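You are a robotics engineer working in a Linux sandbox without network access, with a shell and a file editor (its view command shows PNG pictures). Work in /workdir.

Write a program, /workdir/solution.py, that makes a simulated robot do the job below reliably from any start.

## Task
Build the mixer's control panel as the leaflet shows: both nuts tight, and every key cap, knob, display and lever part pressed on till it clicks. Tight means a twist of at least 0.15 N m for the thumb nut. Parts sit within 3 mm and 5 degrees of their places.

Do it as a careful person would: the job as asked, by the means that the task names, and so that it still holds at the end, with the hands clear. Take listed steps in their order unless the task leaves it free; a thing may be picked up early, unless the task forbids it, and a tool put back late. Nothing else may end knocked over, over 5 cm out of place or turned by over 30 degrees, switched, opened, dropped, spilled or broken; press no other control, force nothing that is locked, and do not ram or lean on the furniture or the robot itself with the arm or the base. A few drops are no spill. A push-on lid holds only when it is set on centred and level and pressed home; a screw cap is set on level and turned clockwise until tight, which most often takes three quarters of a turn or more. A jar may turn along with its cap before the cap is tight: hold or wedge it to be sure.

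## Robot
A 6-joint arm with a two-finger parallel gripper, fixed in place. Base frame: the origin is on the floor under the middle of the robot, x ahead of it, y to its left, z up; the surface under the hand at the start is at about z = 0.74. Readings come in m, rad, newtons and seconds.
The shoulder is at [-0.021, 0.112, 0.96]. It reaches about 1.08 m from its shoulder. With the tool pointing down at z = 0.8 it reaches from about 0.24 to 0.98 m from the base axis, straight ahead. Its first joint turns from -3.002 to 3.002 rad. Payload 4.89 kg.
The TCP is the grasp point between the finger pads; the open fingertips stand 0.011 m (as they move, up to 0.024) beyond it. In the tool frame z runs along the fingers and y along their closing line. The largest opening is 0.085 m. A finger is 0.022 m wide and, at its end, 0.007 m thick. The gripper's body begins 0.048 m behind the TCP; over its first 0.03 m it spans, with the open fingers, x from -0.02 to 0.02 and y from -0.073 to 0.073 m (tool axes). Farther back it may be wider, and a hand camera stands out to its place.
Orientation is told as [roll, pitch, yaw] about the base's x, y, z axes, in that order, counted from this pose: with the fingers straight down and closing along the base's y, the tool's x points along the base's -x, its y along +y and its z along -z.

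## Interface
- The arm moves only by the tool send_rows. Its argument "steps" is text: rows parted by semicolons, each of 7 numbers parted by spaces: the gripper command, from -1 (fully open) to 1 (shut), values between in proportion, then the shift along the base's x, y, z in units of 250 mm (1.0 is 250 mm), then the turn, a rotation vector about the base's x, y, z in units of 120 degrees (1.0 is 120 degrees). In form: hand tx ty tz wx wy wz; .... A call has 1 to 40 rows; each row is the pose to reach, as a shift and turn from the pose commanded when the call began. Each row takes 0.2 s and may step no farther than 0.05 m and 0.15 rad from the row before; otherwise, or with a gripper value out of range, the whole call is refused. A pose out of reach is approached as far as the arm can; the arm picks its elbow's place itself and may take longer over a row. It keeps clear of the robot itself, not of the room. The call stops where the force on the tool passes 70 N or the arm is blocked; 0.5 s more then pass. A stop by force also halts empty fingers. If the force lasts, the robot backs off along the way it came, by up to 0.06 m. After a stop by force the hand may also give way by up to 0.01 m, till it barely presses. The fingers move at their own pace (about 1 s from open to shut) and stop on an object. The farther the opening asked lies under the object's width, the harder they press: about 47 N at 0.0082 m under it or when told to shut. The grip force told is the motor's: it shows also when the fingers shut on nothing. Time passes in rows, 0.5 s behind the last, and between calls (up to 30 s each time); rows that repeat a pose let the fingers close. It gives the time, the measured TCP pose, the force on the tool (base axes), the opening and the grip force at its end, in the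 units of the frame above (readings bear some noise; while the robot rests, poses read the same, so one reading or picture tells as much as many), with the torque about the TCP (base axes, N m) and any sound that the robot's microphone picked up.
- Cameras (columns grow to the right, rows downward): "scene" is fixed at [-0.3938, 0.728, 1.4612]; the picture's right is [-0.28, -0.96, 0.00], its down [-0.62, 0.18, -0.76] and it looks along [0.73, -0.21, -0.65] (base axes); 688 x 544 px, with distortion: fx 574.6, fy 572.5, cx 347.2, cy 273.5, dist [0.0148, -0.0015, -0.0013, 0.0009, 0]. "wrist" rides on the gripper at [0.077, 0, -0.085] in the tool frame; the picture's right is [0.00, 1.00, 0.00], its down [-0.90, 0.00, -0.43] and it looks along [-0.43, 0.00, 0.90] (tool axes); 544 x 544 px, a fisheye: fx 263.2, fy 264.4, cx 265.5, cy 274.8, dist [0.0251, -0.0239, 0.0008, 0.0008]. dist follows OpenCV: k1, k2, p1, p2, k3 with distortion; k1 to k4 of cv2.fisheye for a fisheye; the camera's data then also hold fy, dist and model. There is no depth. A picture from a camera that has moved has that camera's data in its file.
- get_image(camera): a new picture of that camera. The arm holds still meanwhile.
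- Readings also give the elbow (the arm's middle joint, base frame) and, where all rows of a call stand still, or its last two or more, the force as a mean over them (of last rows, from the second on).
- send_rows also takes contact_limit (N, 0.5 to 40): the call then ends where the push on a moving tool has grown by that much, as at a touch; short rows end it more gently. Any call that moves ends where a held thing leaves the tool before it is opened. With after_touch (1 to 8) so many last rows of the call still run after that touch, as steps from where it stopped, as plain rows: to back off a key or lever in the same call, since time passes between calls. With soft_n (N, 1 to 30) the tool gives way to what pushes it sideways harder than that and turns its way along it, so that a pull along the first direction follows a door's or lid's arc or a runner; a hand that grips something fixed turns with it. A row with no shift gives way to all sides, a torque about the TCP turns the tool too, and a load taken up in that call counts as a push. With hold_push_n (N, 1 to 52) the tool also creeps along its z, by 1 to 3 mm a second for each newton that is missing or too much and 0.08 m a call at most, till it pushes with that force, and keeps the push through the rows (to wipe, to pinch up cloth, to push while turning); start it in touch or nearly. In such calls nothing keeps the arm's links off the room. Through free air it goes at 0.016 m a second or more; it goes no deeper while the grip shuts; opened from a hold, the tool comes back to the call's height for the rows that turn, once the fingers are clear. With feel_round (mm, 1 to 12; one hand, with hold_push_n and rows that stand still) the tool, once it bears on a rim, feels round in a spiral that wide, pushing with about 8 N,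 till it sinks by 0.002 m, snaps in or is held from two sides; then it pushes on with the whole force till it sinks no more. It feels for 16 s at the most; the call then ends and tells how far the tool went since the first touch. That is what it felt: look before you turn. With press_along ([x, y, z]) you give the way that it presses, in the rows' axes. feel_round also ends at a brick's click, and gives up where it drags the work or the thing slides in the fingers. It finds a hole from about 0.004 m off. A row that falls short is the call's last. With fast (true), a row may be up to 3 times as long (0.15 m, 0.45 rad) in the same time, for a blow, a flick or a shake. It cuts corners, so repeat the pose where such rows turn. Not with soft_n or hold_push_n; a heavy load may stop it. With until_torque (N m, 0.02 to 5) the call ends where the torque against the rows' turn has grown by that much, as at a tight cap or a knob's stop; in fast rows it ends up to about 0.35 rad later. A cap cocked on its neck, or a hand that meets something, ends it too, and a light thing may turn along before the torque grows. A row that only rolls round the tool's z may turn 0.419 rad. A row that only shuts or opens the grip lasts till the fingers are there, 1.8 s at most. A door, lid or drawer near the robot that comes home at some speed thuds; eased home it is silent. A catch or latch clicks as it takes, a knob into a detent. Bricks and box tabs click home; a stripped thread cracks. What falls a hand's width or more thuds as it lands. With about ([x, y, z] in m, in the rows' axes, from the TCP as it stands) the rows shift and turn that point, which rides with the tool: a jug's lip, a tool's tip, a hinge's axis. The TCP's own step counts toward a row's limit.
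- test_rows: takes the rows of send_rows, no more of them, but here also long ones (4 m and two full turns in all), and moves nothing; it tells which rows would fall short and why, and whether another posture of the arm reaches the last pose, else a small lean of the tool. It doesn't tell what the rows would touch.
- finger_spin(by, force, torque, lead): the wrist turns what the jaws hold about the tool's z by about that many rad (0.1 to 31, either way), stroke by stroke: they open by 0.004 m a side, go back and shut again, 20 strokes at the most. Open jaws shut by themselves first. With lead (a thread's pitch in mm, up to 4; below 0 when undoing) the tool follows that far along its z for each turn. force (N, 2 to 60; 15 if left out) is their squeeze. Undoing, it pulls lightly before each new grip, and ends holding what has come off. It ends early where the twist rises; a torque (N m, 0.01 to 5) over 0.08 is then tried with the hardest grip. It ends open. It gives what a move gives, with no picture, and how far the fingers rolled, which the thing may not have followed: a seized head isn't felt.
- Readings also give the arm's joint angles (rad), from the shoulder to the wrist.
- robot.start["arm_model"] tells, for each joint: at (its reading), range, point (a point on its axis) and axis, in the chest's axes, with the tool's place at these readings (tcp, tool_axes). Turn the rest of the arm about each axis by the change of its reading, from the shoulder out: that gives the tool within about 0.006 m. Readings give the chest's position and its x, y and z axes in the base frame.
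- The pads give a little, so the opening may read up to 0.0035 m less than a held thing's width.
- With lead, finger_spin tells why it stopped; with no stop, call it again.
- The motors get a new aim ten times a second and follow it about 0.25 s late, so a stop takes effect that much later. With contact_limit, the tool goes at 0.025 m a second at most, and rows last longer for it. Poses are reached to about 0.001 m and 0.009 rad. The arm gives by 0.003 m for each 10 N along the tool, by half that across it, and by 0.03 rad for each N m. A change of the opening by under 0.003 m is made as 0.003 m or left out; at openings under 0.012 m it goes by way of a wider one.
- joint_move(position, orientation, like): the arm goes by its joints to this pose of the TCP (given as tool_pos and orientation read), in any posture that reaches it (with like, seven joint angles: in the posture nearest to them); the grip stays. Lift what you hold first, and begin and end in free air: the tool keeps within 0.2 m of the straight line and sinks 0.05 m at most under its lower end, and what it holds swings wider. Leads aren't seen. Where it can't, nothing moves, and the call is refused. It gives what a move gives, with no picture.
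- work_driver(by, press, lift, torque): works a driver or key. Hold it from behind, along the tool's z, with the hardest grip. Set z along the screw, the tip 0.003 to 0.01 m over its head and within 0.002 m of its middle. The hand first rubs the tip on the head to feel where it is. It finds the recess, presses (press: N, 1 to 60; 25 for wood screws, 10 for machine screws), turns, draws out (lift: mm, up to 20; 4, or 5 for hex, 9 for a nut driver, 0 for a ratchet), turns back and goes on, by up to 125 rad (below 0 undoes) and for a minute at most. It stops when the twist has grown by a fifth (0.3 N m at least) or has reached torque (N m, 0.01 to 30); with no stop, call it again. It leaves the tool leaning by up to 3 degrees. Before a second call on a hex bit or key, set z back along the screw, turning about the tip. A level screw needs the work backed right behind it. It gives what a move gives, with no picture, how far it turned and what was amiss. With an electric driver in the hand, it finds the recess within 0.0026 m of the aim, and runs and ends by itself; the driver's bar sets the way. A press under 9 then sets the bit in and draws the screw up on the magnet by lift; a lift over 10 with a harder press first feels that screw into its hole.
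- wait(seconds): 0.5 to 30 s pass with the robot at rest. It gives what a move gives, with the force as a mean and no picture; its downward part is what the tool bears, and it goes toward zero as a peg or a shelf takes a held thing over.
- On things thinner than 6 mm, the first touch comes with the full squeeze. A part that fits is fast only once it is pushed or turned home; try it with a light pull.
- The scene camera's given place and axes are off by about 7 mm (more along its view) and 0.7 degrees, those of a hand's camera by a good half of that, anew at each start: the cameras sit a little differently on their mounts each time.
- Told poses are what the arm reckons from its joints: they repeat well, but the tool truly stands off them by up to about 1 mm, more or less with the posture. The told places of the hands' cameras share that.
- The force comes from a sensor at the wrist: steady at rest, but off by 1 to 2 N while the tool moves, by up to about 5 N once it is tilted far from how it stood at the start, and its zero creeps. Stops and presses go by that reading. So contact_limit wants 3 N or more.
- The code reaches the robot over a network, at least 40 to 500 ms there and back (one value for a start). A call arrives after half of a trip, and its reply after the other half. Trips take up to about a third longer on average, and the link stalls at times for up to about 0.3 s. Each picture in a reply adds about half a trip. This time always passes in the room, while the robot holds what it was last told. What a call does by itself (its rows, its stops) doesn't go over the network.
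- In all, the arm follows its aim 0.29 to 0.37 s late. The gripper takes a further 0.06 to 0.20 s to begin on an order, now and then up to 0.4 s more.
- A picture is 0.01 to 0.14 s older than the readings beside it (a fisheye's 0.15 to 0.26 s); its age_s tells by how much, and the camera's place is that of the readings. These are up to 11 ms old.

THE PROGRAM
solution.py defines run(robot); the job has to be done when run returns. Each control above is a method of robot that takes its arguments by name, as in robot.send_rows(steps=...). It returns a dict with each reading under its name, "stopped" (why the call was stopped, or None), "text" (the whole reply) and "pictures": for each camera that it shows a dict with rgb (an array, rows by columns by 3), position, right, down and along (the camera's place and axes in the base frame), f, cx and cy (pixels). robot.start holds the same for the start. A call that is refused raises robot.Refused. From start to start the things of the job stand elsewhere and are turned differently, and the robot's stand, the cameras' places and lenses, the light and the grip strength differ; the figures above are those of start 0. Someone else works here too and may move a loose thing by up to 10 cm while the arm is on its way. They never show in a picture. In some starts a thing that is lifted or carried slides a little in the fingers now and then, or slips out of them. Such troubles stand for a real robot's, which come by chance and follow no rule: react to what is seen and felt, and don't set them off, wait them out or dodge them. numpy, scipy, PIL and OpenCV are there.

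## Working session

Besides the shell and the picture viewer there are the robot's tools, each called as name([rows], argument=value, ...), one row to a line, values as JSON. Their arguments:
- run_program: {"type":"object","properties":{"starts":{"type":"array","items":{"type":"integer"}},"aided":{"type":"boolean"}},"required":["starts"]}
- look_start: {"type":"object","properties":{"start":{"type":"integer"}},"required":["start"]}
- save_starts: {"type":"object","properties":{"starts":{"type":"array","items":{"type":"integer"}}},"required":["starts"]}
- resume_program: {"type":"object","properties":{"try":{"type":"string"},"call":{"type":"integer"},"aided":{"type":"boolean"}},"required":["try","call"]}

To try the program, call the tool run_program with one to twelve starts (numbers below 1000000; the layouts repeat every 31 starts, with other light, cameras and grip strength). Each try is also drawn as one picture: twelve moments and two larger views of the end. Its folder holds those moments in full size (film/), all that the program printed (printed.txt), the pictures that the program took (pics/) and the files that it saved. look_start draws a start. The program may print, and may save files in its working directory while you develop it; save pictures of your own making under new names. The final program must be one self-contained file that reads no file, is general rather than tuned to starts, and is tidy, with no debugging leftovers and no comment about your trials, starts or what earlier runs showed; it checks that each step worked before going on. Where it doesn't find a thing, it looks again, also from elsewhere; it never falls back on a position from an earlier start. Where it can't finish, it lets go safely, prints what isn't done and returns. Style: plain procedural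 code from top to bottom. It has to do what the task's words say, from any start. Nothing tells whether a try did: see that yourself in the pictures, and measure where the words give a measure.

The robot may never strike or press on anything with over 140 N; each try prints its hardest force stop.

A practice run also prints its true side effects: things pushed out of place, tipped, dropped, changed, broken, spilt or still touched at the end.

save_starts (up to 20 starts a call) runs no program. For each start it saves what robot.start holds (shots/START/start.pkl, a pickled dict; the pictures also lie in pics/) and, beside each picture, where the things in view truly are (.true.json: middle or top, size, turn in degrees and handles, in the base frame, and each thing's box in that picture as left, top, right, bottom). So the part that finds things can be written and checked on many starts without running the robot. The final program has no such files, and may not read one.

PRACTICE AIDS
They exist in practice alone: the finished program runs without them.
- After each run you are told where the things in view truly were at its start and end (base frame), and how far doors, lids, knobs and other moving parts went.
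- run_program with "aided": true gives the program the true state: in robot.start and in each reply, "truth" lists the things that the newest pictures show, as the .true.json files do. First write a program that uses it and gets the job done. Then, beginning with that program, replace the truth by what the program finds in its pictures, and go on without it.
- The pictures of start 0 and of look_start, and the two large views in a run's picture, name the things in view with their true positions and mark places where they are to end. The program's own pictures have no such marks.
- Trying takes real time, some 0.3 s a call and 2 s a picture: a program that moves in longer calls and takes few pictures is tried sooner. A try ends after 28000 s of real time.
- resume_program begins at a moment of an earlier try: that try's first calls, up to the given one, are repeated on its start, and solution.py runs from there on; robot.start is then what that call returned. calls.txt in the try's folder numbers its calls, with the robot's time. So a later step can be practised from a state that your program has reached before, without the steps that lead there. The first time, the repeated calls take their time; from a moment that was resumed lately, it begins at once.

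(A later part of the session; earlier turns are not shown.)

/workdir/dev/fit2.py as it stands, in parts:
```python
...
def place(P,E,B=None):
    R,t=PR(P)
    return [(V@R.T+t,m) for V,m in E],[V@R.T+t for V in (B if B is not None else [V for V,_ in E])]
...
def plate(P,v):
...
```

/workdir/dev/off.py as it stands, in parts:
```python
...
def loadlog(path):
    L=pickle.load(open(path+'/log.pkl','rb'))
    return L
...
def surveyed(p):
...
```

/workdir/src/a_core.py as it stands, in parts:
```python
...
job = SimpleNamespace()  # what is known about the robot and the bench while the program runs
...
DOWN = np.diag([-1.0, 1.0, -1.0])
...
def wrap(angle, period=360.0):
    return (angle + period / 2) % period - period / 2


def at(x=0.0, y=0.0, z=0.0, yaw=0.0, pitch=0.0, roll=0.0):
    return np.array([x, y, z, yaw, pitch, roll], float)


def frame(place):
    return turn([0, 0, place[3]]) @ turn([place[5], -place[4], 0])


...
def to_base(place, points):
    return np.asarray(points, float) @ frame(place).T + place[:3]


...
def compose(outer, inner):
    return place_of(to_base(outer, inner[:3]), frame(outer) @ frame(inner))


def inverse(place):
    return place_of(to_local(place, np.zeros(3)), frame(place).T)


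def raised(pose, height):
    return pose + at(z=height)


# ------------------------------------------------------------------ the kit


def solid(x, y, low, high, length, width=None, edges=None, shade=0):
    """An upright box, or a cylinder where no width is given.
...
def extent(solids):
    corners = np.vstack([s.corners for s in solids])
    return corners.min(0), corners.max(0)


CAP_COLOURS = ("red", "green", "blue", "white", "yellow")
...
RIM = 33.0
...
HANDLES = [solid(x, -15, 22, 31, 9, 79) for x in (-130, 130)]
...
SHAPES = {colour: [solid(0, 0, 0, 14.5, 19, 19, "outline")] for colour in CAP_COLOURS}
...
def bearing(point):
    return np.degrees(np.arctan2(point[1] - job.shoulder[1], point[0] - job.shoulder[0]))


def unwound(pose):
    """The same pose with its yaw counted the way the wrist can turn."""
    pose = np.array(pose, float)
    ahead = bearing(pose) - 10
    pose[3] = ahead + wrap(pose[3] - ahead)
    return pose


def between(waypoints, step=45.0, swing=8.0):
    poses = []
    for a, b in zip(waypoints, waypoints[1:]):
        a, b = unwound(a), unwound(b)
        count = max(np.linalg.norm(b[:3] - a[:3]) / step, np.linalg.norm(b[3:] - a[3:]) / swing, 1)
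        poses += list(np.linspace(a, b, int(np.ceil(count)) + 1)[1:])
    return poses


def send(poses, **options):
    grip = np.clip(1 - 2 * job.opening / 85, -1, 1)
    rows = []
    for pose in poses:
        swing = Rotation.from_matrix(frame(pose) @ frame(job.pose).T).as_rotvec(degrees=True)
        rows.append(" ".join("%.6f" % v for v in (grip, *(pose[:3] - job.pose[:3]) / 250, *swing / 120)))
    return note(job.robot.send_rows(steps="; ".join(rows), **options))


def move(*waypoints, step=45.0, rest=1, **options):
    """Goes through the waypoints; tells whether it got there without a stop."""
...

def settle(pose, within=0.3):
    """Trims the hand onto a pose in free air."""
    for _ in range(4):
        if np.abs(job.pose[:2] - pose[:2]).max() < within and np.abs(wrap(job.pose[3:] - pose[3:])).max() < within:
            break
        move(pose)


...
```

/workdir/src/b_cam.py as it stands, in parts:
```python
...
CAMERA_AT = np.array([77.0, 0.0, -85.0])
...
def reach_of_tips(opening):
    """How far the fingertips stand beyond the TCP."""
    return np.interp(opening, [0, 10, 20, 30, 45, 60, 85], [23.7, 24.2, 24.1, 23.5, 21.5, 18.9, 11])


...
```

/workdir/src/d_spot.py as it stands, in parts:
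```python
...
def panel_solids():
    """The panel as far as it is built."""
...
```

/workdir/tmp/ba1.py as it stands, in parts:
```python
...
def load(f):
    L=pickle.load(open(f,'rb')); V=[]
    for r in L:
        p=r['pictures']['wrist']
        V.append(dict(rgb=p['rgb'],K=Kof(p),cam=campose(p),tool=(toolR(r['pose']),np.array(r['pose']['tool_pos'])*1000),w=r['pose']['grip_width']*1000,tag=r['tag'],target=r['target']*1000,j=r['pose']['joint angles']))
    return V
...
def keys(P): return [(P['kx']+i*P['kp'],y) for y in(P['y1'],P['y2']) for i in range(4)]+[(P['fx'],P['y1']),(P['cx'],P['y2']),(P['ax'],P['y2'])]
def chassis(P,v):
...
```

```bash
cd /workdir; cat src/b_cam.py src/c_fit.py src/d_spot.py
```

```text
# ------------------------------------------------------------------ the wrist camera

CAMERA_AT = np.array([77.0, 0.0, -85.0])
CAMERA_AXES = turn([0, -25.4, 0]) @ turn([0, 0, 90])


def reach_of_tips(opening):
    """How far the fingertips stand beyond the TCP."""
    return np.interp(opening, [0, 10, 20, 30, 45, 60, 85], [23.7, 24.2, 24.1, 23.5, 21.5, 18.9, 11])


def hand_solids(opening):
    """The gripper's outline in the tool's axes, drawn a little too large."""
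    gap, tip = opening / 2 - 1.5, reach_of_tips(opening) + 2
    solids = [solid(0, 0, -100, -45, 46, 130).corners]
    for side in (1, -1):
        finger = (gap, tip), (gap + 11, tip), (gap, tip - 42), (gap + 18, tip - 42)
        link = (gap - 4, tip - 40), (gap + 18, tip - 40), (0, -55), (64, -55), (gap / 2 + 45, -40)
        solids.append(np.array([[x, side * y, z] for x in (-13, 13) for y, z in finger]))
        solids.append(np.array([[x, side * y, z] for x in (-20, 20) for y, z in link]))
    return solids


def to_pixels(lens, rays):
    across = np.hypot(rays[..., 0], rays[..., 1]) + 1e-9
    angle = np.arctan2(across, rays[..., 2])
    scale = angle * np.polyval([*lens[:3:-1], 1], angle**2) / across
    return rays[..., :2] * scale[..., None] * lens[:2] + lens[2:4]


def clear_pixels(lens, shape, opening):
    """Where a picture shows the room rather than the gripper or the lens's dark rim."""
    mask = np.zeros(shape, np.uint8)
    cv2.circle(mask, (int(lens[2]), int(lens[3])), int(lens[0]), 1, -1)
    mask[:4] = mask[-4:] = mask[:, :4] = mask[:, -4:] = 0
    for corners in hand_solids(opening):
        points = np.linspace(corners[:, None], corners[None], 6).reshape(-1, 3)
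        outline = cv2.convexHull(to_pixels(lens, (points - CAMERA_AT) @ CAMERA_AXES).astype(np.int32))
        cv2.fillConvexPoly(mask, outline, 0)
    return mask


def shoot():
    picture = job.robot.get_image(camera="wrist")["pictures"]["wrist"]
    lens = np.array([picture["f"], picture["fy"], picture["cx"], picture["cy"], *picture["dist"]])
    told = np.stack([picture["right"], picture["down"], picture["along"]], 1) @ CAMERA_AXES.T
    axes = Rotation.from_matrix([told, frame(job.pose) @ DOWN]).mean().as_matrix()
    image = picture["rgb"].astype(np.float32)
    return SimpleNamespace(image=image, lens=lens, axes=axes, pose=job.pose.copy(),
                           clear=clear_pixels(lens, image.shape[:2], job.width))


def camera(view, mount=None):
    """The camera's axes and position, corrected for how it sits on its mount."""
    mount = job.mount if mount is None else mount
    return view.axes @ turn(mount[3:]) @ CAMERA_AXES, view.pose[:3] + view.axes @ (CAMERA_AT + mount[:3])


def project(view, points, mount=None):
    axes, eye = camera(view, mount)
    return to_pixels(view.lens, (points - eye) @ axes)


def lookup(image, pixels, method=cv2.INTER_LINEAR):
    pixels = pixels.astype(np.float32)
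    return cv2.remap(image, pixels[..., 0], pixels[..., 1], method)


def level_grid(centre, half, step, height):
    ticks = np.arange(-round(half / step), round(half / step) + 1) * step
    x, y = np.meshgrid(centre[0] + ticks, centre[1] + ticks)
    return np.dstack([x, y, np.full_like(x, height)])


def flatten(view, grid):
    """The picture laid onto a grid of points, and how finely it shows each of them (0 where hidden)."""
    pixels = project(view, grid)
    rays = camera(view)[1] - grid
    fineness = lookup(view.clear, pixels, cv2.INTER_NEAREST) * view.lens[0] * np.abs(rays[..., 2]) / (rays**2).sum(-1)
    return lookup(view.image, pixels, cv2.INTER_CUBIC), fineness.astype(np.float32)


# ------------------------------------------------------------------ matching shapes to pictures


def along_edges(corners, pairs):
    """Points along some edges of a solid, with the direction of the edge at each."""
    points, ways = [np.empty((0, 3))], [np.empty((0, 3))]
    for a, b in pairs:
        length = np.linalg.norm(corners[b] - corners[a])
        count, spare = int(np.clip(length / 2.5, 1, 40)), 1 / length if length > 5 else 0
        shares = spare + (np.arange(count) + 0.5) / count * (1 - 2 * spare)
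        points.append(corners[a] + np.outer(shares, corners[b] - corners[a]))
        ways.append(np.tile((corners[b] - corners[a]) / length, (count, 1)))
    return np.vstack(points), np.vstack(ways)


def top_pairs(corners):
    count = len(corners) // 2
    return {frozenset((count + i, count + (i + 1) % count)) for i in range(count)}


def behind(eye, points, corners):
    """Which points the box round these corners hides from the eye."""
    rays = points - eye + 1e-9
    first, last = (corners.min(0) + 0.4 - eye) / rays, (corners.max(0) - 0.4 - eye) / rays
    enter, leave = np.minimum(first, last).max(1), np.maximum(first, last).min(1)
    return (enter < leave) & (enter < 1) & (leave > 0) & (np.ptp(corners, axis=0).min() > 0.8)


def visible_edges(view, solids, place):
    """Points on a shape's edges that this picture shows: in the shape's axes, as pixels, and their normals."""
    eye = to_local(place, camera(view)[1])
    rows = [np.empty((0, 11))]
    for index, s in enumerate(solids):
        depth = eye[2] - s.corners[:, 2:]
        if s.edges and depth.min() > 5:
            hull = cv2.convexHull(np.float32(1000 * (s.corners - eye)[:, :2] / depth), returnPoints=False).ravel()
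            outline, top = {frozenset(p) for p in zip(hull, np.roll(hull, 1))}, top_pairs(s.corners)
            pairs = {"outline": outline, "top": top, "both": outline | top, "far": top & outline, "hole": top - outline}
            points, ways = along_edges(s.corners, pairs[s.edges])
            middle = s.corners[0 if s.edges == "outline" else len(s.corners) // 2:].mean(0)
            rows.append(np.c_[points, ways, (middle - points) / 20, np.tile([s.shade, index], (len(points), 1))])
    rows = np.vstack(rows)
    for index, s in enumerate(solids):
        if s.edges != "hole":
            rows = rows[(rows[:, 10] == index) | ~behind(eye, rows[:, :3], s.corners)]
    pixels, ahead, inside = (project(view, to_base(place, rows[:, :3] + shift))
                             for shift in (0, rows[:, 3:6] / 10, rows[:, 6:9]))
    normals = (ahead - pixels) @ [[0, 1], [-1, 0]]
    normals /= np.linalg.norm(normals, axis=1, keepdims=True) + 1e-12
    normals *= np.sign(((pixels - inside) * normals).sum(1, keepdims=True))
    column, row = np.clip(pixels, 0, np.array(view.clear.shape[::-1]) - 1).astype(int).T
    seen = view.clear[row, column] > 0
    return rows[seen, :3], pixels[seen], normals[seen], rows[seen, 9]


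def nearest_edges(view, pixels, normals, shades, reach):
    """How far along each normal the picture has an edge of the right sense, and how strong it is."""
    if not len(pixels):
        return np.zeros(0), np.zeros(0)
    steps = np.arange(-reach - 1, reach + 1.1, 0.5)
    line, across = pixels[:, None] + steps[:, None] * normals[:, None], (normals @ [[0, 1], [-1, 0]])[:, None]
    profile = np.mean([lookup(view.image, line + k * across, cv2.INTER_CUBIC) for k in (-1, 0, 1)], axis=0)
    profile = 255 * (np.maximum(profile, 0) / 255) ** 1.4
    slope = profile[:, 2:] - profile[:, :-2]
    strength = np.linalg.norm(slope, axis=2) * (slope.sum(2) * shades[:, None] <= 0)
    before, here, after = strength[:, :-2], strength[:, 1:-1], strength[:, 2:]
    peaks = here * (here >= before) * (here > after)
    best = np.arange(len(pixels)), (peaks * np.exp(-((steps[2:-2] / reach) ** 2))).argmax(1)
    finer = (before - after)[best] / np.minimum((before - 2 * here + after)[best], -1e-6) / 4
    return steps[2:-2][best[1]] + np.clip(finer, -0.5, 0.5), peaks[best]


def support(views, solids, place):
    """The share of a shape's visible edge points that lie on edges in the pictures; 0 where too few show."""
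    hits = []
    for view in views:
        offsets, strengths = nearest_edges(view, *visible_edges(view, solids, place)[1:], 2.5)
        hits += list((np.abs(offsets) < 1.2) & (strengths > 5))
    return np.sum(hits) / max(len(hits), 10)


def fit(views, solids, place, spread, reaches=(4, 2.5, 2), mount_spread=at()):
    """Moves a shape, and the camera on its mount, within about the given spreads till the edges match."""
    spread = np.r_[spread, mount_spread]
    free, mount = np.diag(spread)[spread > 0], job.mount
    values, start = np.zeros(len(free)), place

    def misses(trial):
        change = trial @ free
        there = compose(start, change[:6])
        errors = [((project(view, to_base(there, points), mount + change[6:]) - pixels) * normals).sum(1) * weights
                  for view, points, pixels, normals, weights in matches]
        return np.concatenate([*errors, trial / 2])

    for reach in reaches:
        matches = []
        for view in views:
            points, pixels, normals, shades = visible_edges(view, solids, place)
            offsets, strengths = nearest_edges(view, pixels, normals, shades, reach)
            weights = np.minimum(strengths / 25, 1) * (strengths > 4)
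            matches.append((view, points, pixels + offsets[:, None] * normals, normals, weights))
        values = least_squares(misses, values, loss="cauchy", f_scale=reach / 5, max_nfev=10).x
        place, job.mount = compose(start, (values @ free)[:6]), mount + (values @ free)[6:]
    return place


def edge_field(image):
    """The direction of the edge at each pixel, as a doubled angle; about 1 long at a clear edge."""
    dx, dy = cv2.Sobel(image, -1, 1, 0) / 8, cv2.Sobel(image, -1, 0, 1) / 8
    field = np.dstack([(dx * dx - dy * dy).mean(2), (2 * dx * dy).mean(2)])
    return field / (np.linalg.norm(field, axis=2, keepdims=True) + 16)


def doubled(normals):
    return np.stack([normals[..., 0] ** 2 - normals[..., 1] ** 2, 2 * normals[..., 0] * normals[..., 1]], -1)


def scan(views, solids, places, span, step=1.0):
    """The best match among these places, each also shifted up to span along its own x and y."""
    shifts = np.array(list(product(*(np.arange(-round(s / step), round(s / step) + 1) * step for s in span))))
    fields = [cv2.GaussianBlur(edge_field(view.image), (0, 0), 0.8) * view.clear[..., None] for view in views]
    best = -np.inf, places[0]
    for place in places:
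        total, count = -0.001 * np.linalg.norm(shifts, axis=1), 10
        for view, field in zip(views, fields):
            points, pixels, normals, _ = visible_edges(view, solids, place)
            if len(points):
                slopes = [project(view, to_base(place, points + unit)) - pixels for unit in np.eye(3)[:2]]
                found = lookup(field, pixels[:, None] + np.einsum("sk,knp->nsp", shifts, slopes))
                total, count = total + np.einsum("nsp,np->s", found, doubled(normals)), count + len(points)
        if total.max() / count > best[0]:
            best = total.max() / count, compose(place, at(*shifts[total.argmax()]))
    return best[1]


def sweep(views, solids, centre, span, yaws, step=3.0):
    """Searches widely for a large flat shape by its level top edges; gives the best place for each yaw."""
    edges = np.vstack([np.hstack(along_edges(s.corners, top_pairs(s.corners))) for s in solids if s.edges])
    edges = edges[np.abs(edges[:, 5]) < 0.01]
    levels = np.round(edges[:, 2])
    radius = int(max(np.hypot(*s.corners[:, :2].T).max() for s in solids) / step) + 2
    margin = round(span / step)
    scores = np.zeros((len(yaws), 2 * margin + 1, 2 * margin + 1), np.float32)
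    for height in set(levels):
        rows, grid = edges[levels == height], level_grid(centre, (margin + radius) * step, step, centre[2] + height)
        field, weight = 0, 0.05
        for view in views:
            image, fineness = flatten(view, grid)
            fineness = cv2.erode(fineness, np.ones((3, 3)))[..., None] ** 2
            field, weight = field + edge_field(image) * fineness, weight + fineness
        field = cv2.GaussianBlur(field / weight, (0, 0), 0.7)
        for score, yaw in zip(scores, yaws):
            points, normals = rows[:, :3] @ frame(at(yaw=yaw)).T, rows[:, 3:] @ frame(at(yaw=yaw + 90)).T
            stencil = np.zeros((2 * radius + 1, 2 * radius + 1, 2), np.float32)
            np.add.at(stencil, tuple(np.round(points[:, 1::-1] / step + radius).astype(int).T), doubled(normals))
            score += cv2.matchTemplate(field, stencil, cv2.TM_CCORR)
    spots = [np.unravel_index(score.argmax(), score.shape) for score in scores]
    places = [centre + at((x - margin) * step, (y - margin) * step, 0, yaw) for (y, x), yaw in zip(spots, yaws)]
    return [places[i] for i in np.argsort(-scores.max((1, 2)))]


# ------------------------------------------------------------------ finding the small parts

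TABLE_COLOUR = np.array([220, 195, 150], np.float32)
EASEL = [np.array([[x, y, z] for x in (-210, 210) for y, z in ((0, 0), (154, 267), (175, 0))])]


def tint(image):
    return np.log((image[..., ::2] + 8) / (image[..., 1:2] + 8))


def without_large_things(view):
    """The same view with the panel, the face plate, the leaflet and whatever the hand holds masked out."""
    bodies = [to_base(job.leaflet, EASEL[0])] if job.leaflet is not None else []
    bodies += [s.corners for s in moved(panel_solids(), job.panel)]
    if not job.plate_on:
        bodies += [s.corners for s in moved(SHAPES["plate"], job.plate)]
    if job.held:
        bodies += [s.corners for s in moved(SHAPES[job.held.kind], compose(view.pose, job.held.place))]
    mask, (axes, eye) = np.zeros_like(view.clear), camera(view)
    for corners in bodies:
        if len(corners) <= 8:
            corners = np.linspace(corners[:, None], corners[None], 9).reshape(-1, 3)
        rays = (corners - eye) @ axes
        rays = rays[rays[:, 2] > 0]
        if len(rays):
            cv2.fillConvexPoly(mask, cv2.convexHull(to_pixels(view.lens, rays).astype(np.int32)), 1)
    return SimpleNamespace(**{**vars(view), "clear": view.clear & (1 - cv2.dilate(mask, np.ones((5, 5))))})


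def against_table(image, seen, step):
    """The picture as it would be with the table in its usual colour, and where the table lies."""
    tints, light = tint(image), image.mean(2)
    warm = seen & (tints[..., 0] - tints[..., 1] > 0.04) & (tints[..., 0] > -0.04) & (light > 90)
    if warm.sum() * step**2 < 2000:
        return image, seen & False
    warm &= light > 0.7 * np.percentile(light[warm], 90)
    usual = np.median(image[warm], axis=0)
    coarse = cv2.resize(np.where(seen[..., None], image, usual), None, fx=step / 4, fy=step / 4, interpolation=cv2.INTER_AREA)
    ground = cv2.resize(cv2.medianBlur(coarse.astype(np.uint8), 19), image.shape[1::-1]).astype(np.float32) + 1
    like = (np.linalg.norm(tint(ground) - tint(usual), axis=2) < 0.2) & (ground.mean(2) > 0.62 * usual.mean())
    return image / ground * TABLE_COLOUR, seen & like & (tint(ground)[..., 0] > tint(usual)[0] - 0.1)


def name_blob(even, inside, length, width, step):
    """Tells which part a patch of the picture is, by its size and colours."""
    hue, saturation, light = cv2.cvtColor(even, cv2.COLOR_RGB2HSV).transpose(2, 0, 1)
    dark = np.mean(light[inside] < 110)
    if length > 45:
        glass = np.mean(((hue > 140) & (hue < 230) & (saturation > 0.1))[inside])
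        return "display" if glass > 0.15 or (length > 68 and width > 32) else "grip" if dark > 0.35 else "stem"
    hues = {"red": (0, 14, 0.4), "yellow": (47, 9, 0.52), "green": (115, 40, 0.25), "blue": (215, 25, 0.25)}
    shares = {name: np.mean(((np.abs(wrap(hue - middle)) < half) & (saturation > least) & (light > 70))[inside])
              for name, (middle, half, least) in hues.items()}
    colour = max(shares, key=shares.get)
    if shares[colour] > 0.2:
        return colour
    grey = even.mean(2)
    pit = cv2.morphologyEx(grey, cv2.MORPH_BLACKHAT, cv2.getStructuringElement(cv2.MORPH_ELLIPSE, (int(11 / step) | 1,) * 2))
    core = cv2.distanceTransform(inside.astype(np.uint8), cv2.DIST_L2, 3) * step
    pale = np.mean((saturation < 0.22)[core > 0.4 * core.max()])
    if pale < 0.25 and np.percentile(light[inside], 10) < 150:
        return "knob"
    return "nut" if pit[core > 0.6 * core.max()].max() > 45 else "white"


def spot(view):
    """The small parts that a picture shows on the table, and a test for points where it shows bare table."""
    eye = camera(view)[1]
    height = eye[2] - job.table
    step = np.clip(height / 280, 0.8, 1.4)
    grid = level_grid(eye, 1.25 * height, step, job.table + 10)
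    image, fineness = flatten(without_large_things(view), grid)
    even, table = against_table(np.clip(image, 0, 255), fineness > 0, step)
    level = np.log(even + 25)
    sharp = np.abs(cv2.GaussianBlur(level, (0, 0), 1.0) - cv2.GaussianBlur(level, (0, 0), 2.0)).max(2)
    odd = np.linalg.norm(tint(cv2.GaussianBlur(even, (0, 0), 0.8)) - tint(TABLE_COLOUR), axis=2) > 0.12
    odd = (odd | (even.mean(2) < 95) | (sharp > 0.035)) & table
    odd = cv2.morphologyEx(odd.astype(np.uint8), cv2.MORPH_CLOSE, cv2.getStructuringElement(cv2.MORPH_ELLIPSE, (5, 5)))
    things, bare = [], (table & (odd == 0)).astype(np.uint8)
    for outline in cv2.findContours(odd, cv2.RETR_EXTERNAL, cv2.CHAIN_APPROX_NONE)[0]:
        cv2.drawContours(bare, [outline], 0, 0, -1)
        outline = cv2.convexHull(outline)
        middle, sides, angle = cv2.minAreaRect(outline)
        width, length = np.sort(sides) * step
        if not (width > 13 and 16 < length < 95 and width < 52):
            continue
        x, y, w, h = cv2.boundingRect(outline)
        patch = np.s_[max(y - 6, 0):y + h + 6, max(x - 6, 0):x + w + 6]
        inside = cv2.drawContours(np.zeros_like(odd), [outline], 0, 1, -1)[patch]
        if np.mean(table[patch][cv2.dilate(inside, np.ones((7, 7))) > inside]) > 0.85:
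            place = at(*(grid[0, 0, :2] + np.array(middle) * step), job.table, angle + 90 * (sides[0] < sides[1]))
            kind = name_blob(even[patch], inside > 0, length, width, step)
            things.append(SimpleNamespace(kind=kind, place=place, fineness=fineness[patch][inside > 0].mean()))
    bare = cv2.distanceTransform(bare, cv2.DIST_L2, 3) * step
    return things, lambda points: lookup(bare, (np.atleast_2d(points)[None, :, :2] - grid[0, 0, :2]) / step)[0]


def panel_solids():
    """The panel as far as it is built."""
    if not job.plate_on:
        return SHAPES["chassis"]
    taken = {tuple(seat[:2]) for _, seat in job.fitted}
    solids = [solid(0, 0, 0, RIM + 3, 280, 160, "far"), *moved(HANDLES, at(z=RIM))]
    solids += [s for where, post in POSTS.items() if where not in taken for s in post if s.corners[-1, 2] > 37.9]
    return solids + [s for kind, seat in job.fitted for s in moved(SHAPES[kind], seat)]
```

```bash
cd /workdir; cat dev/rec.py dev/off.py dev/o.sh dev/s1.py dev/s2.py; cat tmp/t_spot.py
```

```text
# ---- development only: records every call
import pickle as _pk, time as _tm
_run = run
class _Rec:
    def __init__(s, robot):
        s.r = robot; s.start = robot.start; s.Refused = robot.Refused; s.log = [('start', {}, s.strip(robot.start))]
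    def strip(s, r):
        r = dict(r)
        if r.get('pictures'):
            r['pictures'] = {k: {**v, 'rgb': cv2.imencode('.png', v['rgb'])[1]} for k, v in r['pictures'].items()}
        return r
    def __getattr__(s, name):
        def f(**kw):
            r = getattr(s.r, name)(**kw); s.log.append((name, kw, s.strip(r))); return r
        return f
_LINES = []
def dbg(*a):
    _LINES.append('[%d] ' % (len(job.robot.log) - 1) + ' '.join(str(np.round(x, 2).tolist()) if isinstance(x, (np.ndarray, float, np.floating)) else str(x) for x in a))
def run(robot):
    rec = _Rec(robot); t = _tm.time()
    try:
        _run(rec)
    finally:
        _pk.dump(rec.log, open('log.pkl', 'wb')); open('dbg.txt', 'w').write('\n'.join(_LINES) + '\n')
        print('calls', len(rec.log), 'real s', int(_tm.time() - t))
"""offline helpers: exec after the src files"""
import pickle, glob, json, time
def loadlog(path):
    L=pickle.load(open(path+'/log.pkl','rb'))
    return L
def unpack(r):
    r=dict(r); r['pictures']={k:{**v,'rgb':cv2.imdecode(v['rgb'],1)} for k,v in r['pictures'].items()}; return r
def views_of(path,which=None):
    L=loadlog(path); out=[]
    job.sounds=''; job.mount=np.zeros(6); job.table=740.; job.shoulder=np.array([60.,0,960])
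    for i,(name,kw,r) in enumerate(L):
        if name=='get_image':
            if kw['camera']!='wrist' or (which is not None and i not in which): continue
            job.robot=SimpleNamespace(get_image=lambda camera:unpack(r),log=L[:i+1]); v=shoot(); v.call=i; v.width=job.width; v.told=r['pictures']['wrist']; out.append(v)
        elif 'tool_pos' in r: note(r)
    return out
def truth(path):
    s=int(path.split('start')[-1])%31; th={}
    for c in ('scene','wrist'):
        for t in json.load(open(f'/workdir/shots/{s}/pics/000_{c}.true.json'))['things']: th[(t['name'],tuple(t['centre']))]=t
    return [(t['name'],np.array(t['centre'])*1000,t['yaw']) for t in th.values()]
def grid(ims,c):
    ims=list(ims); h=max(i.shape[0] for i in ims); w=max(i.shape[1] for i in ims)
    ims=[np.pad(i,((0,h-i.shape[0]),(0,w-i.shape[1]),(0,0))) for i in ims]
    while len(ims)%c: ims.append(np.zeros_like(ims[0]))
    return np.vstack([np.hstack(ims[i:i+c]) for i in range(0,len(ims),c)])
def show(im,name='a'): cv2.imwrite(f'/workdir/tmp/{name}.png',np.clip(im,0,255).astype('u1')[:,:,::-1])
def dbg(*a): print(' '.join(str(np.round(x, 2).tolist()) if isinstance(x, (np.ndarray, float, np.floating)) else str(x) for x in a))
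def overlay(v,solids,place,half=40,n=300,centre=None):
    axes,eye=camera(v); c=to_base(place,[0,0,8]) if centre is None else np.array(centre,float); d=c-eye; D=np.linalg.norm(d); d=d/D
    r=-(axes[:,0]-d*(axes[:,0]@d)); r/=np.linalg.norm(r); dn=np.cross(d,r)
    X,Y=np.meshgrid(np.linspace(-half,half,n),np.linspace(-half,half,n))
    im=np.clip(lookup(v.image,project(v,c+X[...,None]*r+Y[...,None]*dn),cv2.INTER_CUBIC),0,255).astype('u1')
    W=to_base(place,visible_edges(v,solids,place)[0])-eye; W=W/(W@d)[:,None]*D
    for x,y in zip(W@r,W@dn): cv2.circle(im,(int((x/half+1)/2*(n-1)*16),int((y/half+1)/2*(n-1)*16)),14,(255,0,255),-1,cv2.LINE_AA,4)
    return im
def oldviews(path):
    out=[]; job.sounds=''; job.table=740.; job.shoulder=np.array([60.,0,960])
    for r in pickle.load(open(path+'/log.pkl','rb')):
        if 'wrist' not in r['pictures']: continue
        note(r['pose']); job.robot=SimpleNamespace(get_image=lambda camera:r); v=shoot(); v.tag=r['tag']; v.target=r['target']*1000; v.width=job.width; v.told=r['pictures']['wrist']; out.append(v)
    return out
def calibrated(p,n=7):
    V=views_of(p)[:n]; t=[t for t in truth(p) if 'chassis' in t[0]][0]; S=SHAPES['chassis']
    f=fit(V,S,at(*t[1][:2],740,t[2]),at(9,9,0,3),(6,4)); job.panel=fit(V,S,f,at(9,9,3,3),(5,3,2),at(4,4,4,.5,.5,.5)); return V
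def surveyed(p):
    V=calibrated(p); job.plate_on=False; job.held=None; job.fitted=[]; job.table=job.panel[2]
    import os
    f='/workdir/tmp/cache_'+p.split('/')[-1]+'.pkl'
    if not os.path.exists(f):
        t=[t for t in truth(p) if 'plate' in t[0]][0]; S=SHAPES['leaflet']
        P=sweep(V,S,at(680,720,740),330,np.arange(-90,1,2.),4.)
        pickle.dump((at(*t[1][:2],740,t[2]),fit(V,S,scan(V,S,[P[0]],(60,4),2.),at(10,10,0,2),(4,2))),open(f,'wb'))
    job.plate,job.leaflet=pickle.load(open(f,'rb')); return V
cd /workdir; cat src/*.py dev/off.py - > tmp/_o$$.py; python3 tmp/_o$$.py; rm tmp/_o$$.py
def run(robot):
    job.robot=robot; job.sounds=''; job.opening=0; note(robot.start)
    job.shoulder=1000*(np.array(robot.start['arm_model']['point'][0])+robot.start['chest position'])
    up=job.pose.copy(); up[2]=1070; move(up)
    for r,lean,bs in ((620,0,(15,45,75)),(860,15,(80,57,34,11))):
        for b in bs:
            p=np.array([60+r*np.cos(np.radians(b)),r*np.sin(np.radians(b)),1070,b,lean,0])
            move(p,rest=2); robot.get_image(camera='wrist')
    job.opening=85; set_opening(85); move(job.pose,rest=2); robot.get_image(camera='wrist')
def P(*a): return np.array(a+(0,)*(6-len(a)),float)
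def st(t): print(t,job.pose.round(1),job.reply['wrist_force'],round(job.width,1),job.reply.get('heard'),job.reply['stopped'],[v for k,v in job.reply.items() if 'first' in k])
def at(tip,yaw,lean):
    p=P(0,0,0,yaw,lean,0); p[:3]=np.array(tip)+frame(p)@[0,0,24.1]; return p
def grab(p,w,h=860):
    job.opening=w; up=job.pose.copy(); up[2]=max(h,up[2]); over=p.copy(); over[2]=up[2]
    move(up,over); move(raised(p,25)); settle(raised(p,25)); shoot(); move(p,contact_limit=6,step=5); set_opening(0); st('held'); shoot(); move(raised(p,60)); shoot()
def put(p,w):
    move(raised(p,60)); shoot(); move(raised(p,10)); settle(raised(p,10)); move(raised(p,-4),contact_limit=3,step=1); st('down'); set_opening(w); move(raised(job.pose,70),rest=2); shoot()
def press(p):
    up=job.pose.copy(); up[2]=p[2]+50; move(up,raised(p,50)); move(raised(p,22)); settle(raised(p,22)); shoot()
    move(raised(p,-4),contact_limit=3,step=1); st('touch'); job.sounds=''
    send([job.pose]*5,hold_push_n=10,feel_round=3); st('feel')
    for f in (15,22,30,38):
        if 'snap' in job.sounds: break
        send([job.pose]*8,hold_push_n=f); st('push')
    move(raised(job.pose,0.3*job.reply['wrist_force'][2])); st('unload'); set_opening(job.width+10); st('open'); move(raised(job.pose,50),rest=2); shoot()
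def run(robot):
    job.robot=robot; job.sounds=''; job.opening=32; note(robot.start); job.shoulder=np.array([60.,0,960])
    d=np.array([np.cos(np.radians(78)),np.sin(np.radians(78))])
    grab(P(*(np.array([694.8,488.1])+13*d),767,78),32,880)
    move(P(694,488,880,78),P(170,730,880,80)); put(P(170,730,767,80),32)
    h=np.array([170-3*.174,730-3*.985,750.5])
    grab(at(h,80,-50),32,850); put(at(h,80,40),32)
    move(P(h[0],h[1],860,80),rest=2); shoot()
    print(job.sounds)
ims=[]
for p in sorted(glob.glob('runs/013*')):
    V=surveyed(p); G=[]; t0=time.time()
    for v in V:
        for t in spot(v)[0]:
            g=[g for g in G if np.linalg.norm(g[0].place[:2]-t.place[:2])<18]
            t.v=v
            if g: g[0].append(t)
            else: G.append([t])
    print(p,len(G),round(time.time()-t0,1))
    T=truth(p); o=[]
    for g in G:
        g.sort(key=lambda t:-t.fineness); d=[np.linalg.norm(t[1][:2]-g[0].place[:2]) for t in T]; n=T[np.argmin(d)][0] if min(d)<15 else '?'
        ks=[t.kind for t in g]
        if n=='?' or len(set(ks))>1 or ks[0] not in n: o.append(f"{n}:{' '.join('%s%.0f'%(t.kind,t.fineness*100) for t in g)}"+('' if n!='?' else str(g[0].place[:2].round())))
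    print('   ',' | '.join(o),'MISSED',[t[0] for t in T[2:] if t[0] not in('face plate','panel chassis') and min(np.linalg.norm(t[1][:2]-g[0].place[:2]) for g in G)>8])
```

```bash
cd /workdir; python3 - <<'E'
import json
d=json.load(open('shots/3/pics/000_scene.true.json'))
for t in d['things']: print(t)
E
cat runs/014_start0/printed.txt | head -40; cat runs/014_start0/calls.txt | head -20
```

```text
{'name': 'panel chassis', 'centre': [0.479, 0.522, 0.764], 'size': [0.28, 0.16, 0.048], 'yaw': 36.0, 'tilt': 0, 'foot_top_z': [0.74, 0.788], 'box': [338, 255, 438, 425]}
{'name': 'face plate', 'centre': [0.347, 0.955, 0.756], 'size': [0.28, 0.16, 0.032], 'yaw': -152.0, 'tilt': 0, 'foot_top_z': [0.74, 0.772], 'box': [77, 174, 205, 337]}
{'name': 'thumb nut', 'centre': [0.439, 0.724, 0.748], 'size': [0.022, 0.022, 0.016], 'yaw': 154.0, 'tilt': 0, 'foot_top_z': [0.74, 0.756], 'box': [271, 281, 285, 294]}
{'name': 'thumb nut', 'centre': [0.739, 0.362, 0.748], 'size': [0.022, 0.022, 0.016], 'yaw': -176.0, 'tilt': 0, 'foot_top_z': [0.74, 0.756], 'box': [543, 269, 558, 283]}
{'name': 'red key cap', 'centre': [0.335, 0.727, 0.747], 'size': [0.02, 0.02, 0.015], 'yaw': -32.0, 'tilt': 0, 'foot_top_z': [0.74, 0.755], 'box': [230, 326, 246, 342]}
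{'name': 'red key cap', 'centre': [0.107, 0.727, 0.747], 'size': [0.02, 0.02, 0.015], 'yaw': -109.0, 'tilt': 0, 'foot_top_z': [0.74, 0.755]}
{'name': 'red key cap', 'centre': [0.513, 0.764, 0.747], 'size': [0.02, 0.02, 0.015], 'yaw': 119.0, 'tilt': 0, 'foot_top_z': [0.74, 0.755], 'box': [280, 236, 294, 250]}
{'name': 'red key cap', 'centre': [0.254, 0.757, 0.747], 'size': [0.02, 0.02, 0.015], 'yaw': 106.0, 'tilt': 0, 'foot_top_z': [0.74, 0.755], 'box': [185, 353, 201, 369]}
{'name': 'green key cap', 'centre': [0.689, 0.604, 0.747], 'size': [0.02, 0.02, 0.015], 'yaw': -144.0, 'tilt': 0, 'foot_top_z': [0.74, 0.755], 'box': [413, 213, 425, 226]}
{'name': 'green key cap', 'centre': [0.732, 0.3, 0.747], 'size': [0.02, 0.02, 0.015], 'yaw': 108.0, 'tilt': 0, 'foot_top_z': [0.74, 0.755], 'box': [571, 293, 587, 308]}
{'name': 'green key cap', 'centre': [0.938, 0.374, 0.747], 'size': [0.02, 0.02, 0.015], 'yaw': 174.0, 'tilt': 0, 'foot_top_z': [0.74, 0.755], 'box': [595, 182, 612, 198]}
{'name': 'green key cap', 'centre': [0.763, 0.585, 0.747], 'size': [0.02, 0.02, 0.015], 'yaw': 117.0, 'tilt': 0, 'foot_top_z': [0.74, 0.755], 'box': [445, 188, 458, 202]}
{'name': 'white key cap', 'centre': [0.799, 0.535, 0.747], 'size': [0.02, 0.02, 0.015], 'yaw': -80.0, 'tilt': 0, 'foot_top_z': [0.74, 0.755], 'box': [478, 188, 493, 204]}
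{'name': 'yellow key cap', 'centre': [0.652, 0.448, 0.747], 'size': [0.02, 0.02, 0.015], 'yaw': 135.0, 'tilt': 0, 'foot_top_z': [0.74, 0.755], 'box': [474, 279, 488, 293]}
{'name': 'blue key cap', 'centre': [0.67, 0.528, 0.747], 'size': [0.02, 0.02, 0.015], 'yaw': 92.0, 'tilt': 0, 'foot_top_z': [0.74, 0.755], 'box': [441, 244, 456, 261]}
{'name': 'audio knob', 'centre': [0.349, 0.638, 0.749], 'size': [0.019, 0.019, 0.018], 'yaw': -79.0, 'tilt': 0, 'foot_top_z': [0.74, 0.758], 'box': [279, 352, 291, 365]}
held [6.972e+02 5.011e+02 7.679e+02 7.780e+01 0.000e+00 1.000e-01] [0.2, 0.2, 1.0] 17.9 None None []
down [ 1.699e+02  7.302e+02  7.677e+02  8.020e+01  3.000e-01 -3.000e-01] [-0.4, 0.1, 0.5] 17.9 None stopped in row 13: the force on the tool changed by as much as was asked; the commanded pose now lies on the row's line, as far along as the tool got []
held [ 1.708e+02  7.344e+02  8.326e+02  8.000e+01 -3.910e+01 -2.000e-01] [1.8, 0.6, 1.5] 0.0 None None []
down [166.5 711.8 776.   79.9  40.1   0. ] [-1.9, 0.3, -1.3] 0.0 None stopped in row 6: the force on the tool changed by as much as was asked; the commanded pose now lies on the row's line, as far along as the tool got []
                                    
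calls 47 real s 74
1 2.2 s send_rows
2 4.4 s send_rows
3 6.0 s send_rows
4 8.4 s send_rows
5 11.1 s send_rows
6 11.3 s get_image
7 17.3 s send_rows
8 18.6 s send_rows
9 19.8 s send_rows
10 21.1 s send_rows
11 22.3 s send_rows
12 22.5 s get_image
13 28.8 s send_rows
14 29.0 s get_image
15 31.2 s send_rows
16 32.4 s send_rows
17 32.6 s get_image
18 33.8 s send_rows
19 36.1 s send_rows
20 38.4 s send_rows
```

View /workdir/start0/pics/000_scene.png

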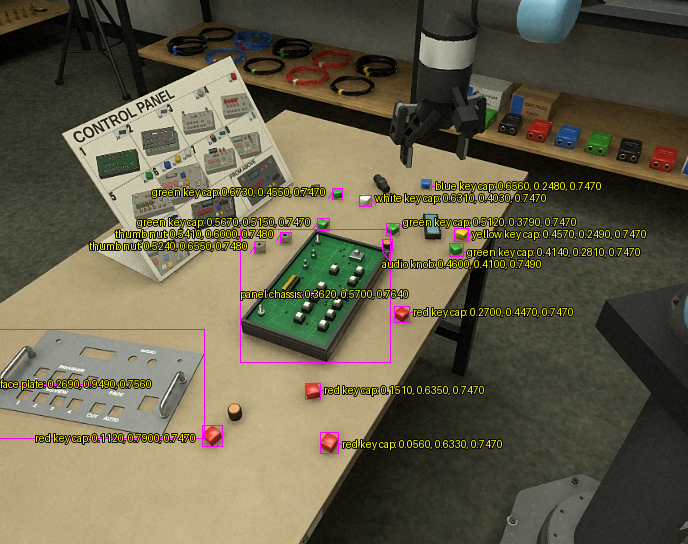

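```bash
cd /workdir; cat > src/e_plan.py <<'E'


# ------------------------------------------------------------------ where the arm can go


def wrist_joints(pose):
    """Points along the wrist at this pose of the hand; None where the arm can't take the pose."""
    axes = frame(pose) @ DOWN
    last = pose[:3] - 242 * axes[:, 2]
    aside = frame(at(yaw=bearing(last) - np.degrees(np.arcsin(134 / max(apart(last, job.shoulder), 134)))))[:, 1]
    link = np.cross(axes[:, 2], aside)
    link /= np.linalg.norm(link)
    roll = np.degrees(np.arctan2(np.cross(-link, axes[:, 0]) @ axes[:, 2], -link @ axes[:, 0]))
    joints = np.array([last, *(last - 100 * link - offset * aside for offset in (0, 70, 134, 170))])
    return joints if 260 < np.linalg.norm(joints[3] - job.shoulder) < 808 and abs(roll) < 166 else None


def hand_balls(opening):
    """Balls that fill the hand, as x, y, z and radius in the axes of its pose."""
    gap, tip = opening / 2, reach_of_tips(opening)
    balls = [(0, 0, -70, 30), (83, 0, -99, 30), (-45, 0, -105, 32), *((0, 0, z, 50) for z in (-115, -165, -205))]
    for side in (1, -1):
        balls += [(x, side * (gap + 3.5), tip - z, 4) for x in (-8, 0, 8) for z in (4, 11)]
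        balls += [(x, side * (gap + 7), tip - z, 7.5) for x in (-5, 5) for z in (21, 33)]
        balls += [(0, side * (gap + 15), tip - 55, 21), (0, side * (gap / 2 + 32), -50, 21)]
    return np.array(balls) * [-1, 1, -1, 1]


def load_balls():
    """The same for what the hand holds."""
    if not job.held:
        return np.empty((0, 4))
    ticks = [np.linspace(low, high, int((high - low) / 25) + 2) for low, high in zip(*extent(SHAPES[job.held.kind]))]
    return np.pad(to_base(job.held.place, list(product(*ticks))), ((0, 0), (0, 1)))


def obstacles(ignored=None):
    """Boxes round all that stands on the table: their middles, axes and half sizes."""
    bodies = [(job.panel, [s]) for s in panel_solids()]
    bodies += [(thing.place, SHAPES[thing.kind]) for thing in job.loose if thing is not ignored]
    bodies += [(compose(job.leaflet, at(roll=60)), [solid(0, 154, -150, 3, 430, 320)])]
    if job.plate is not None and job.plate is not ignored:
        bodies += [(job.plate, [s]) for s in (SHAPES["plate"][0], *HANDLES)]
    boxes = [(to_base(place, np.mean(extent(s), 0)), frame(place), np.ptp(extent(s), axis=0) / 2) for place, s in bodies]
    return [np.array(column) for column in zip(*boxes)]


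def gaps(points, boxes):
    """How far each point is from the nearest box."""
    middles, axes, halves = boxes
    beyond = np.abs(np.einsum("pbi,bij->pbj", points[:, None] - middles, axes)) - halves
    return (np.linalg.norm(np.maximum(beyond, 0), axis=2) + np.minimum(beyond.max(2), 0)).min(1)


def clearance(pose, balls, boxes, floor):
    """The least gap between the arm and the boxes; far below 0 where the pose is too low or out of reach."""
    joints = wrist_joints(pose)
    if joints is None:
        return -100
    points, radii = np.vstack([to_base(pose, balls[:, :3]), joints]), np.r_[balls[:, 3], np.full(len(joints), 65)]
    return (gaps(points, boxes) - radii).min() if (points[:, 2] - radii).min() > job.table + floor else -100


def pulled_in(pose, distance):
    return pose - at(*distance * frame(at(yaw=bearing(pose)))[:, 0])


def travel(goal):
    """Rises as far as it takes to pass over everything, goes across and comes down to the goal."""
    balls, boxes = np.vstack([hand_balls(max(job.opening, job.width)), load_balls()]), obstacles()
    for rise, pull in sorted(product((0, 20, 45, 80, 160), (0, 100, 220)), key=sum):
        level = max(job.pose[2], goal[2]) + rise
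        start, end = raised(job.pose, level - job.pose[2]), raised(goal, level - goal[2])
        way = [start, pulled_in(start, pull), pulled_in(end, pull), end]
        if all(clearance(pose, balls, boxes, 30) > 8 for pose in between(way, 15)):
            return go(*way, goal, rest=2)
    raise RuntimeError("there is no clear way for the arm")


def viewpoint(target, height=170, slew=0, ignored=None):
    """A pose from which the camera has a close, steep and open view of a point."""
    balls, boxes = np.vstack([hand_balls(job.opening), load_balls()]), obstacles(ignored)
    choices = product((height, height + 50, height + 120), (50, 100, 150, 210, 280), (0, 15, 30), range(-120, 121, 30))
    for up, back, lean, swing in sorted(choices, key=lambda c: c[0] + 2 * c[1] + c[2] + abs(c[3]) / 2):
        pose = at(yaw=bearing(target) + slew + swing, pitch=lean)
        eye = target[:3] + frame(at(yaw=pose[3])) @ [-back, 0, up]
        pose[:3] = eye - frame(pose) @ DOWN @ CAMERA_AT
        sight = np.linspace(target[:3] + [0, 0, 12], eye, 25)[2:]
        if np.degrees(np.arctan2(back, up)) < lean + 27 and clearance(pose, balls, boxes, 30) > 10 \
                and gaps(sight, boxes).min() > 5:
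            return pose
    raise RuntimeError("a place can't be looked at")


# ------------------------------------------------------------------ choosing grasps

WIDTHS = dict.fromkeys(CAP_COLOURS, 19.9) | {"nut": 21.4, "knob": 18.8, "display": 31.9, "grip": 19.5, "plate": 10}
WIDTHS |= {"stem": 17.9, "upright stem": 17.9}
PERIODS = dict.fromkeys(CAP_COLOURS, 90) | {"nut": 15, "knob": 15, "display": 180, "grip": 180}
PERIODS |= {"stem": 360, "upright stem": 90}
STOOD_UP = at(-10, 0, 9, pitch=-90)  # the upright stem's foot on the lying stem


def hand_at(tips, yaw, lean):
    """The pose that has the middle of the fingertips at a point."""
    return compose(at(*tips, yaw, lean), at(z=reach_of_tips(20)))


def pinch(yaw, lean, floor=3.5):
    """The hand's pose, in a thing's axes, that takes it low by its middle."""
    dip = 11 * np.sin(np.radians(lean))
    return hand_at(frame(at(yaw=yaw)) @ [dip, 0, floor + abs(dip)], yaw, lean)


def best_grasp(thing, choices, boxes):
    """Of (cost, turn of the thing, pose on it, spare opening), the one that is best for cost and room."""
    best = None
    for cost, spin, hold, spare in choices:
        if best is None or 8 - cost > best.score:
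            pose, opening = compose(thing.place + at(yaw=spin), hold), WIDTHS[thing.kind] + spare
            room = min(clearance(raised(pose, up), hand_balls(opening), boxes, 1) for up in (0, 50))
            score = min(room, 8) - cost - abs(wrap(pose[3] - bearing(pose))) / 200
            if room > 0.5 and (best is None or score > best.score):
                best = SimpleNamespace(pose=pose, opening=opening, held=inverse(hold), score=score)
    return best


def working_grasp(thing, boxes):
    """A grasp that takes the job on: from straight above, or for the lying stem the slant one that stands it up."""
    if thing.kind == "stem":
        tips = {lean: [-6.5 + 11 * np.cos(np.radians(lean)), 0, 3 + 11 * np.sin(np.radians(lean))] for lean in (45, 38, 52)}
        choices = [(abs(lean - 45) / 4, 0, hand_at(tips[lean], 90 + 90 * way, way * lean), 12)
                   for lean in tips for way in (-1, 1)]
    else:
        choices = [((12 - spare) / 3, spin, pinch(0, 0), spare)
                   for spare in (12, 6) for spin in range(0, 360, PERIODS[thing.kind])]
    return best_grasp(thing, choices, boxes)


def fetching_grasp(thing, boxes):
    """Any grasp that gets a part out of a far or tight place; a skew part turns as the pads close."""
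    period = PERIODS[thing.kind]
    skews = (0,) if period < 90 else (0, -12, 12, -24, 24)
    choices = [(abs(lean) / 6 + abs(skew) / 4 + (12 - spare) / 3, spin + skew, pinch(yaw, lean), spare + abs(skew) / 3)
               for lean in (0, 12, -12, 22, -22, 32, -32, 42, -42, 50, -50) for skew in skews for spare in (12, 6)
               for spin in range(0, 360, period) for yaw in ((0, 180) if period == 360 else (0,))]
    return best_grasp(thing, sorted(choices, key=lambda choice: choice[0]), boxes)


def plate_grasp():
    """A grasp on a handle's post that serves both where the plate lies and on the chassis."""
    boxes, best = obstacles(job.plate), None
    for x, y, yaw, lean in product((-130, 130), (15, -45), (-90, 90), (0, -12, 12, -24, 24, -36, 36)):
        hold = compose(at(x, y, 3), pinch(yaw, lean, 4))
        poses = [raised(compose(place, hold), up) for place in (job.plate, raised(job.panel, RIM + 17)) for up in (0, 50)]
        room = min(clearance(pose, hand_balls(30), boxes, 1) for pose in poses)
        score = min(room, 8) - abs(lean) / 4 - abs(y) / 3 - abs(wrap(poses[2][3] - bearing(poses[2]))) / 100
        if room > 1 and (best is None or score > best.score):
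            best = SimpleNamespace(pose=poses[0], opening=30, held=inverse(hold), score=score)
    return best


def resting_place(avoided):
    """The nearest place on bare table where the held part can be set down and taken up well."""
    boxes, balls = obstacles(), hand_balls(job.width + 12)
    size = np.abs(np.array(extent(SHAPES[job.held.kind]))[:, :2]).max()
    free = job.spots[(job.room > size + 20) & (gaps(job.spots, boxes) > size + 22)]
    for point in sorted(free, key=lambda point: apart(point, job.pose)):
        if all(apart(point, other) > 40 for other in avoided):
            for swing in sorted(range(-150, 151, 30), key=abs):
                thing = SimpleNamespace(kind=job.held.kind, place=at(*point[:2], job.table))
                thing.place[3] = bearing(point) + swing - inverse(job.held.place)[3]
                pose = compose(thing.place, inverse(job.held.place))
                if min(clearance(raised(pose, up), balls, boxes, -8) for up in (0, 50)) > 10 and working_grasp(thing, boxes):
                    return thing.place
    raise RuntimeError("there is no free place on the table")
E
python3 - <<'E'
import re
p='/workdir/src/a_core.py'; s=open(p).read()
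s=s.replace('''    return pose + at(z=height)

''','''    return pose + at(z=height)


def apart(a, b):
    return np.hypot(a[0] - b[0], a[1] - b[1])

''',1)
old=s[s.index('def between('):s.index('def send(')]
new='''def between(waypoints, step=45.0):
    """Poses along a way, turning about the middle of what the hand holds."""
    pivot, poses = job.held.place[:3] if job.held else np.zeros(3), []
    for a, b in zip(waypoints, waypoints[1:]):
        a, b = (np.r_[to_base(pose, pivot), unwound(pose)[3:]] for pose in (a, b))
        swing = np.linalg.norm(b[3:] - a[3:])
        count = max((np.linalg.norm(b[:3] - a[:3]) + np.radians(swing) * np.linalg.norm(pivot)) / step, swing / 8, 1)
        poses += [np.r_[to_base(p, -pivot), p[3:]] for p in np.linspace(a, b, int(np.ceil(count)) + 1)[1:]]
    return poses


'''
s=s.replace(old,new)
s=s.replace('''def settle(''','''def go(*waypoints, **options):
    if not move(*waypoints, **options):
        raise RuntimeError("a move fell short: %s" % (job.reply["stopped"] or "out of reach"))


def settle(''').replace('''            break
        move(pose)''','''            break
        go(pose)''')
open(p,'w').write(s)
E
python3 - <<'E'
import json,glob
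names=set()
for f in glob.glob('/workdir/shots/*/pics/*.true.json'):
    for t in json.load(open(f))['things']: names.add(t['name'])
print(names)
E
dev/o.sh <<'E'
for p in sorted(glob.glob('runs/013*')):
    V=surveyed(p); print(p, job.leaflet.round(), job.panel.round(), job.plate.round())
L=loadlog('runs/013_start42'); print(L[2][2].keys()); print(L[2][2]['text'])
E
```

```text
{'green key cap', 'thumb nut', 'red key cap', 'panel chassis', 'yellow key cap', 'white key cap', 'face plate', 'blue key cap', 'audio knob'}
runs/013_start42 [615. 822. 740. -47.  -0.   0.] [556. 547. 739. -53.  -0.   0.] [340. 915. 740. 144.   0.   0.]
runs/013_start43 [644. 760. 740. -50.  -0.   0.] [ 552.  542.  741. -133.   -0.    0.] [248. 868. 740. -47.   0.   0.]
runs/013_start49 [628. 822. 740. -45.  -0.   0.] [494. 608. 740. -45.  -0.   0.] [299. 951. 740. -36.   0.   0.]
runs/013_start50 [638. 640. 740. -35.  -0.   0.] [502. 430. 740. -52.  -0.   0.] [322. 743. 740. -46.   0.   0.]
runs/013_start56 [661. 725. 740. -45.  -0.   0.] [549. 514. 739. 129.  -0.   0.] [343. 802. 740. -42.   0.   0.]
runs/013_start57 [770. 726. 740. -45.  -0.   0.] [ 618.  562.  739. -151.   -0.    0.] [418. 858. 740. -43.   0.   0.]
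dict_keys(['stopped', 'text', 'time', 'tool_pos', 'orientation', 'wrist_force', 'mean force', 'moment', 'grip_width', 'finger_force', 'joint angles', 'elbow', "joints allow a turn about the tool's z of", 'chest position', 'chest axes', 'pictures'])
time: 4.5
tool_pos: [0.659, 0.1602, 1.0703]
orientation: [0.002, 0.004, 0.258]
wrist_force: [-0.5, 0.1, 0.6]
mean force: [0.03, -0.21, 0.73]
moment: [-0.01, -0.07, 0.0]
grip_width: 0.0
finger_force: 30.0
joint angles: [0.044, 0.281, 0.0, 1.431, 1.71, 1.571, -0.215]
elbow: [0.178, 0.012, 1.368]
joints allow a turn about the tool's z of: [3.142, -2.793]
chest position: [-0.0, -0.0003, 0.9601]
chest axes: [[1.0, -0.0001, 0.0], [0.0001, 1.0, 0.0], [0.0, 0.0, 1.0]]
```

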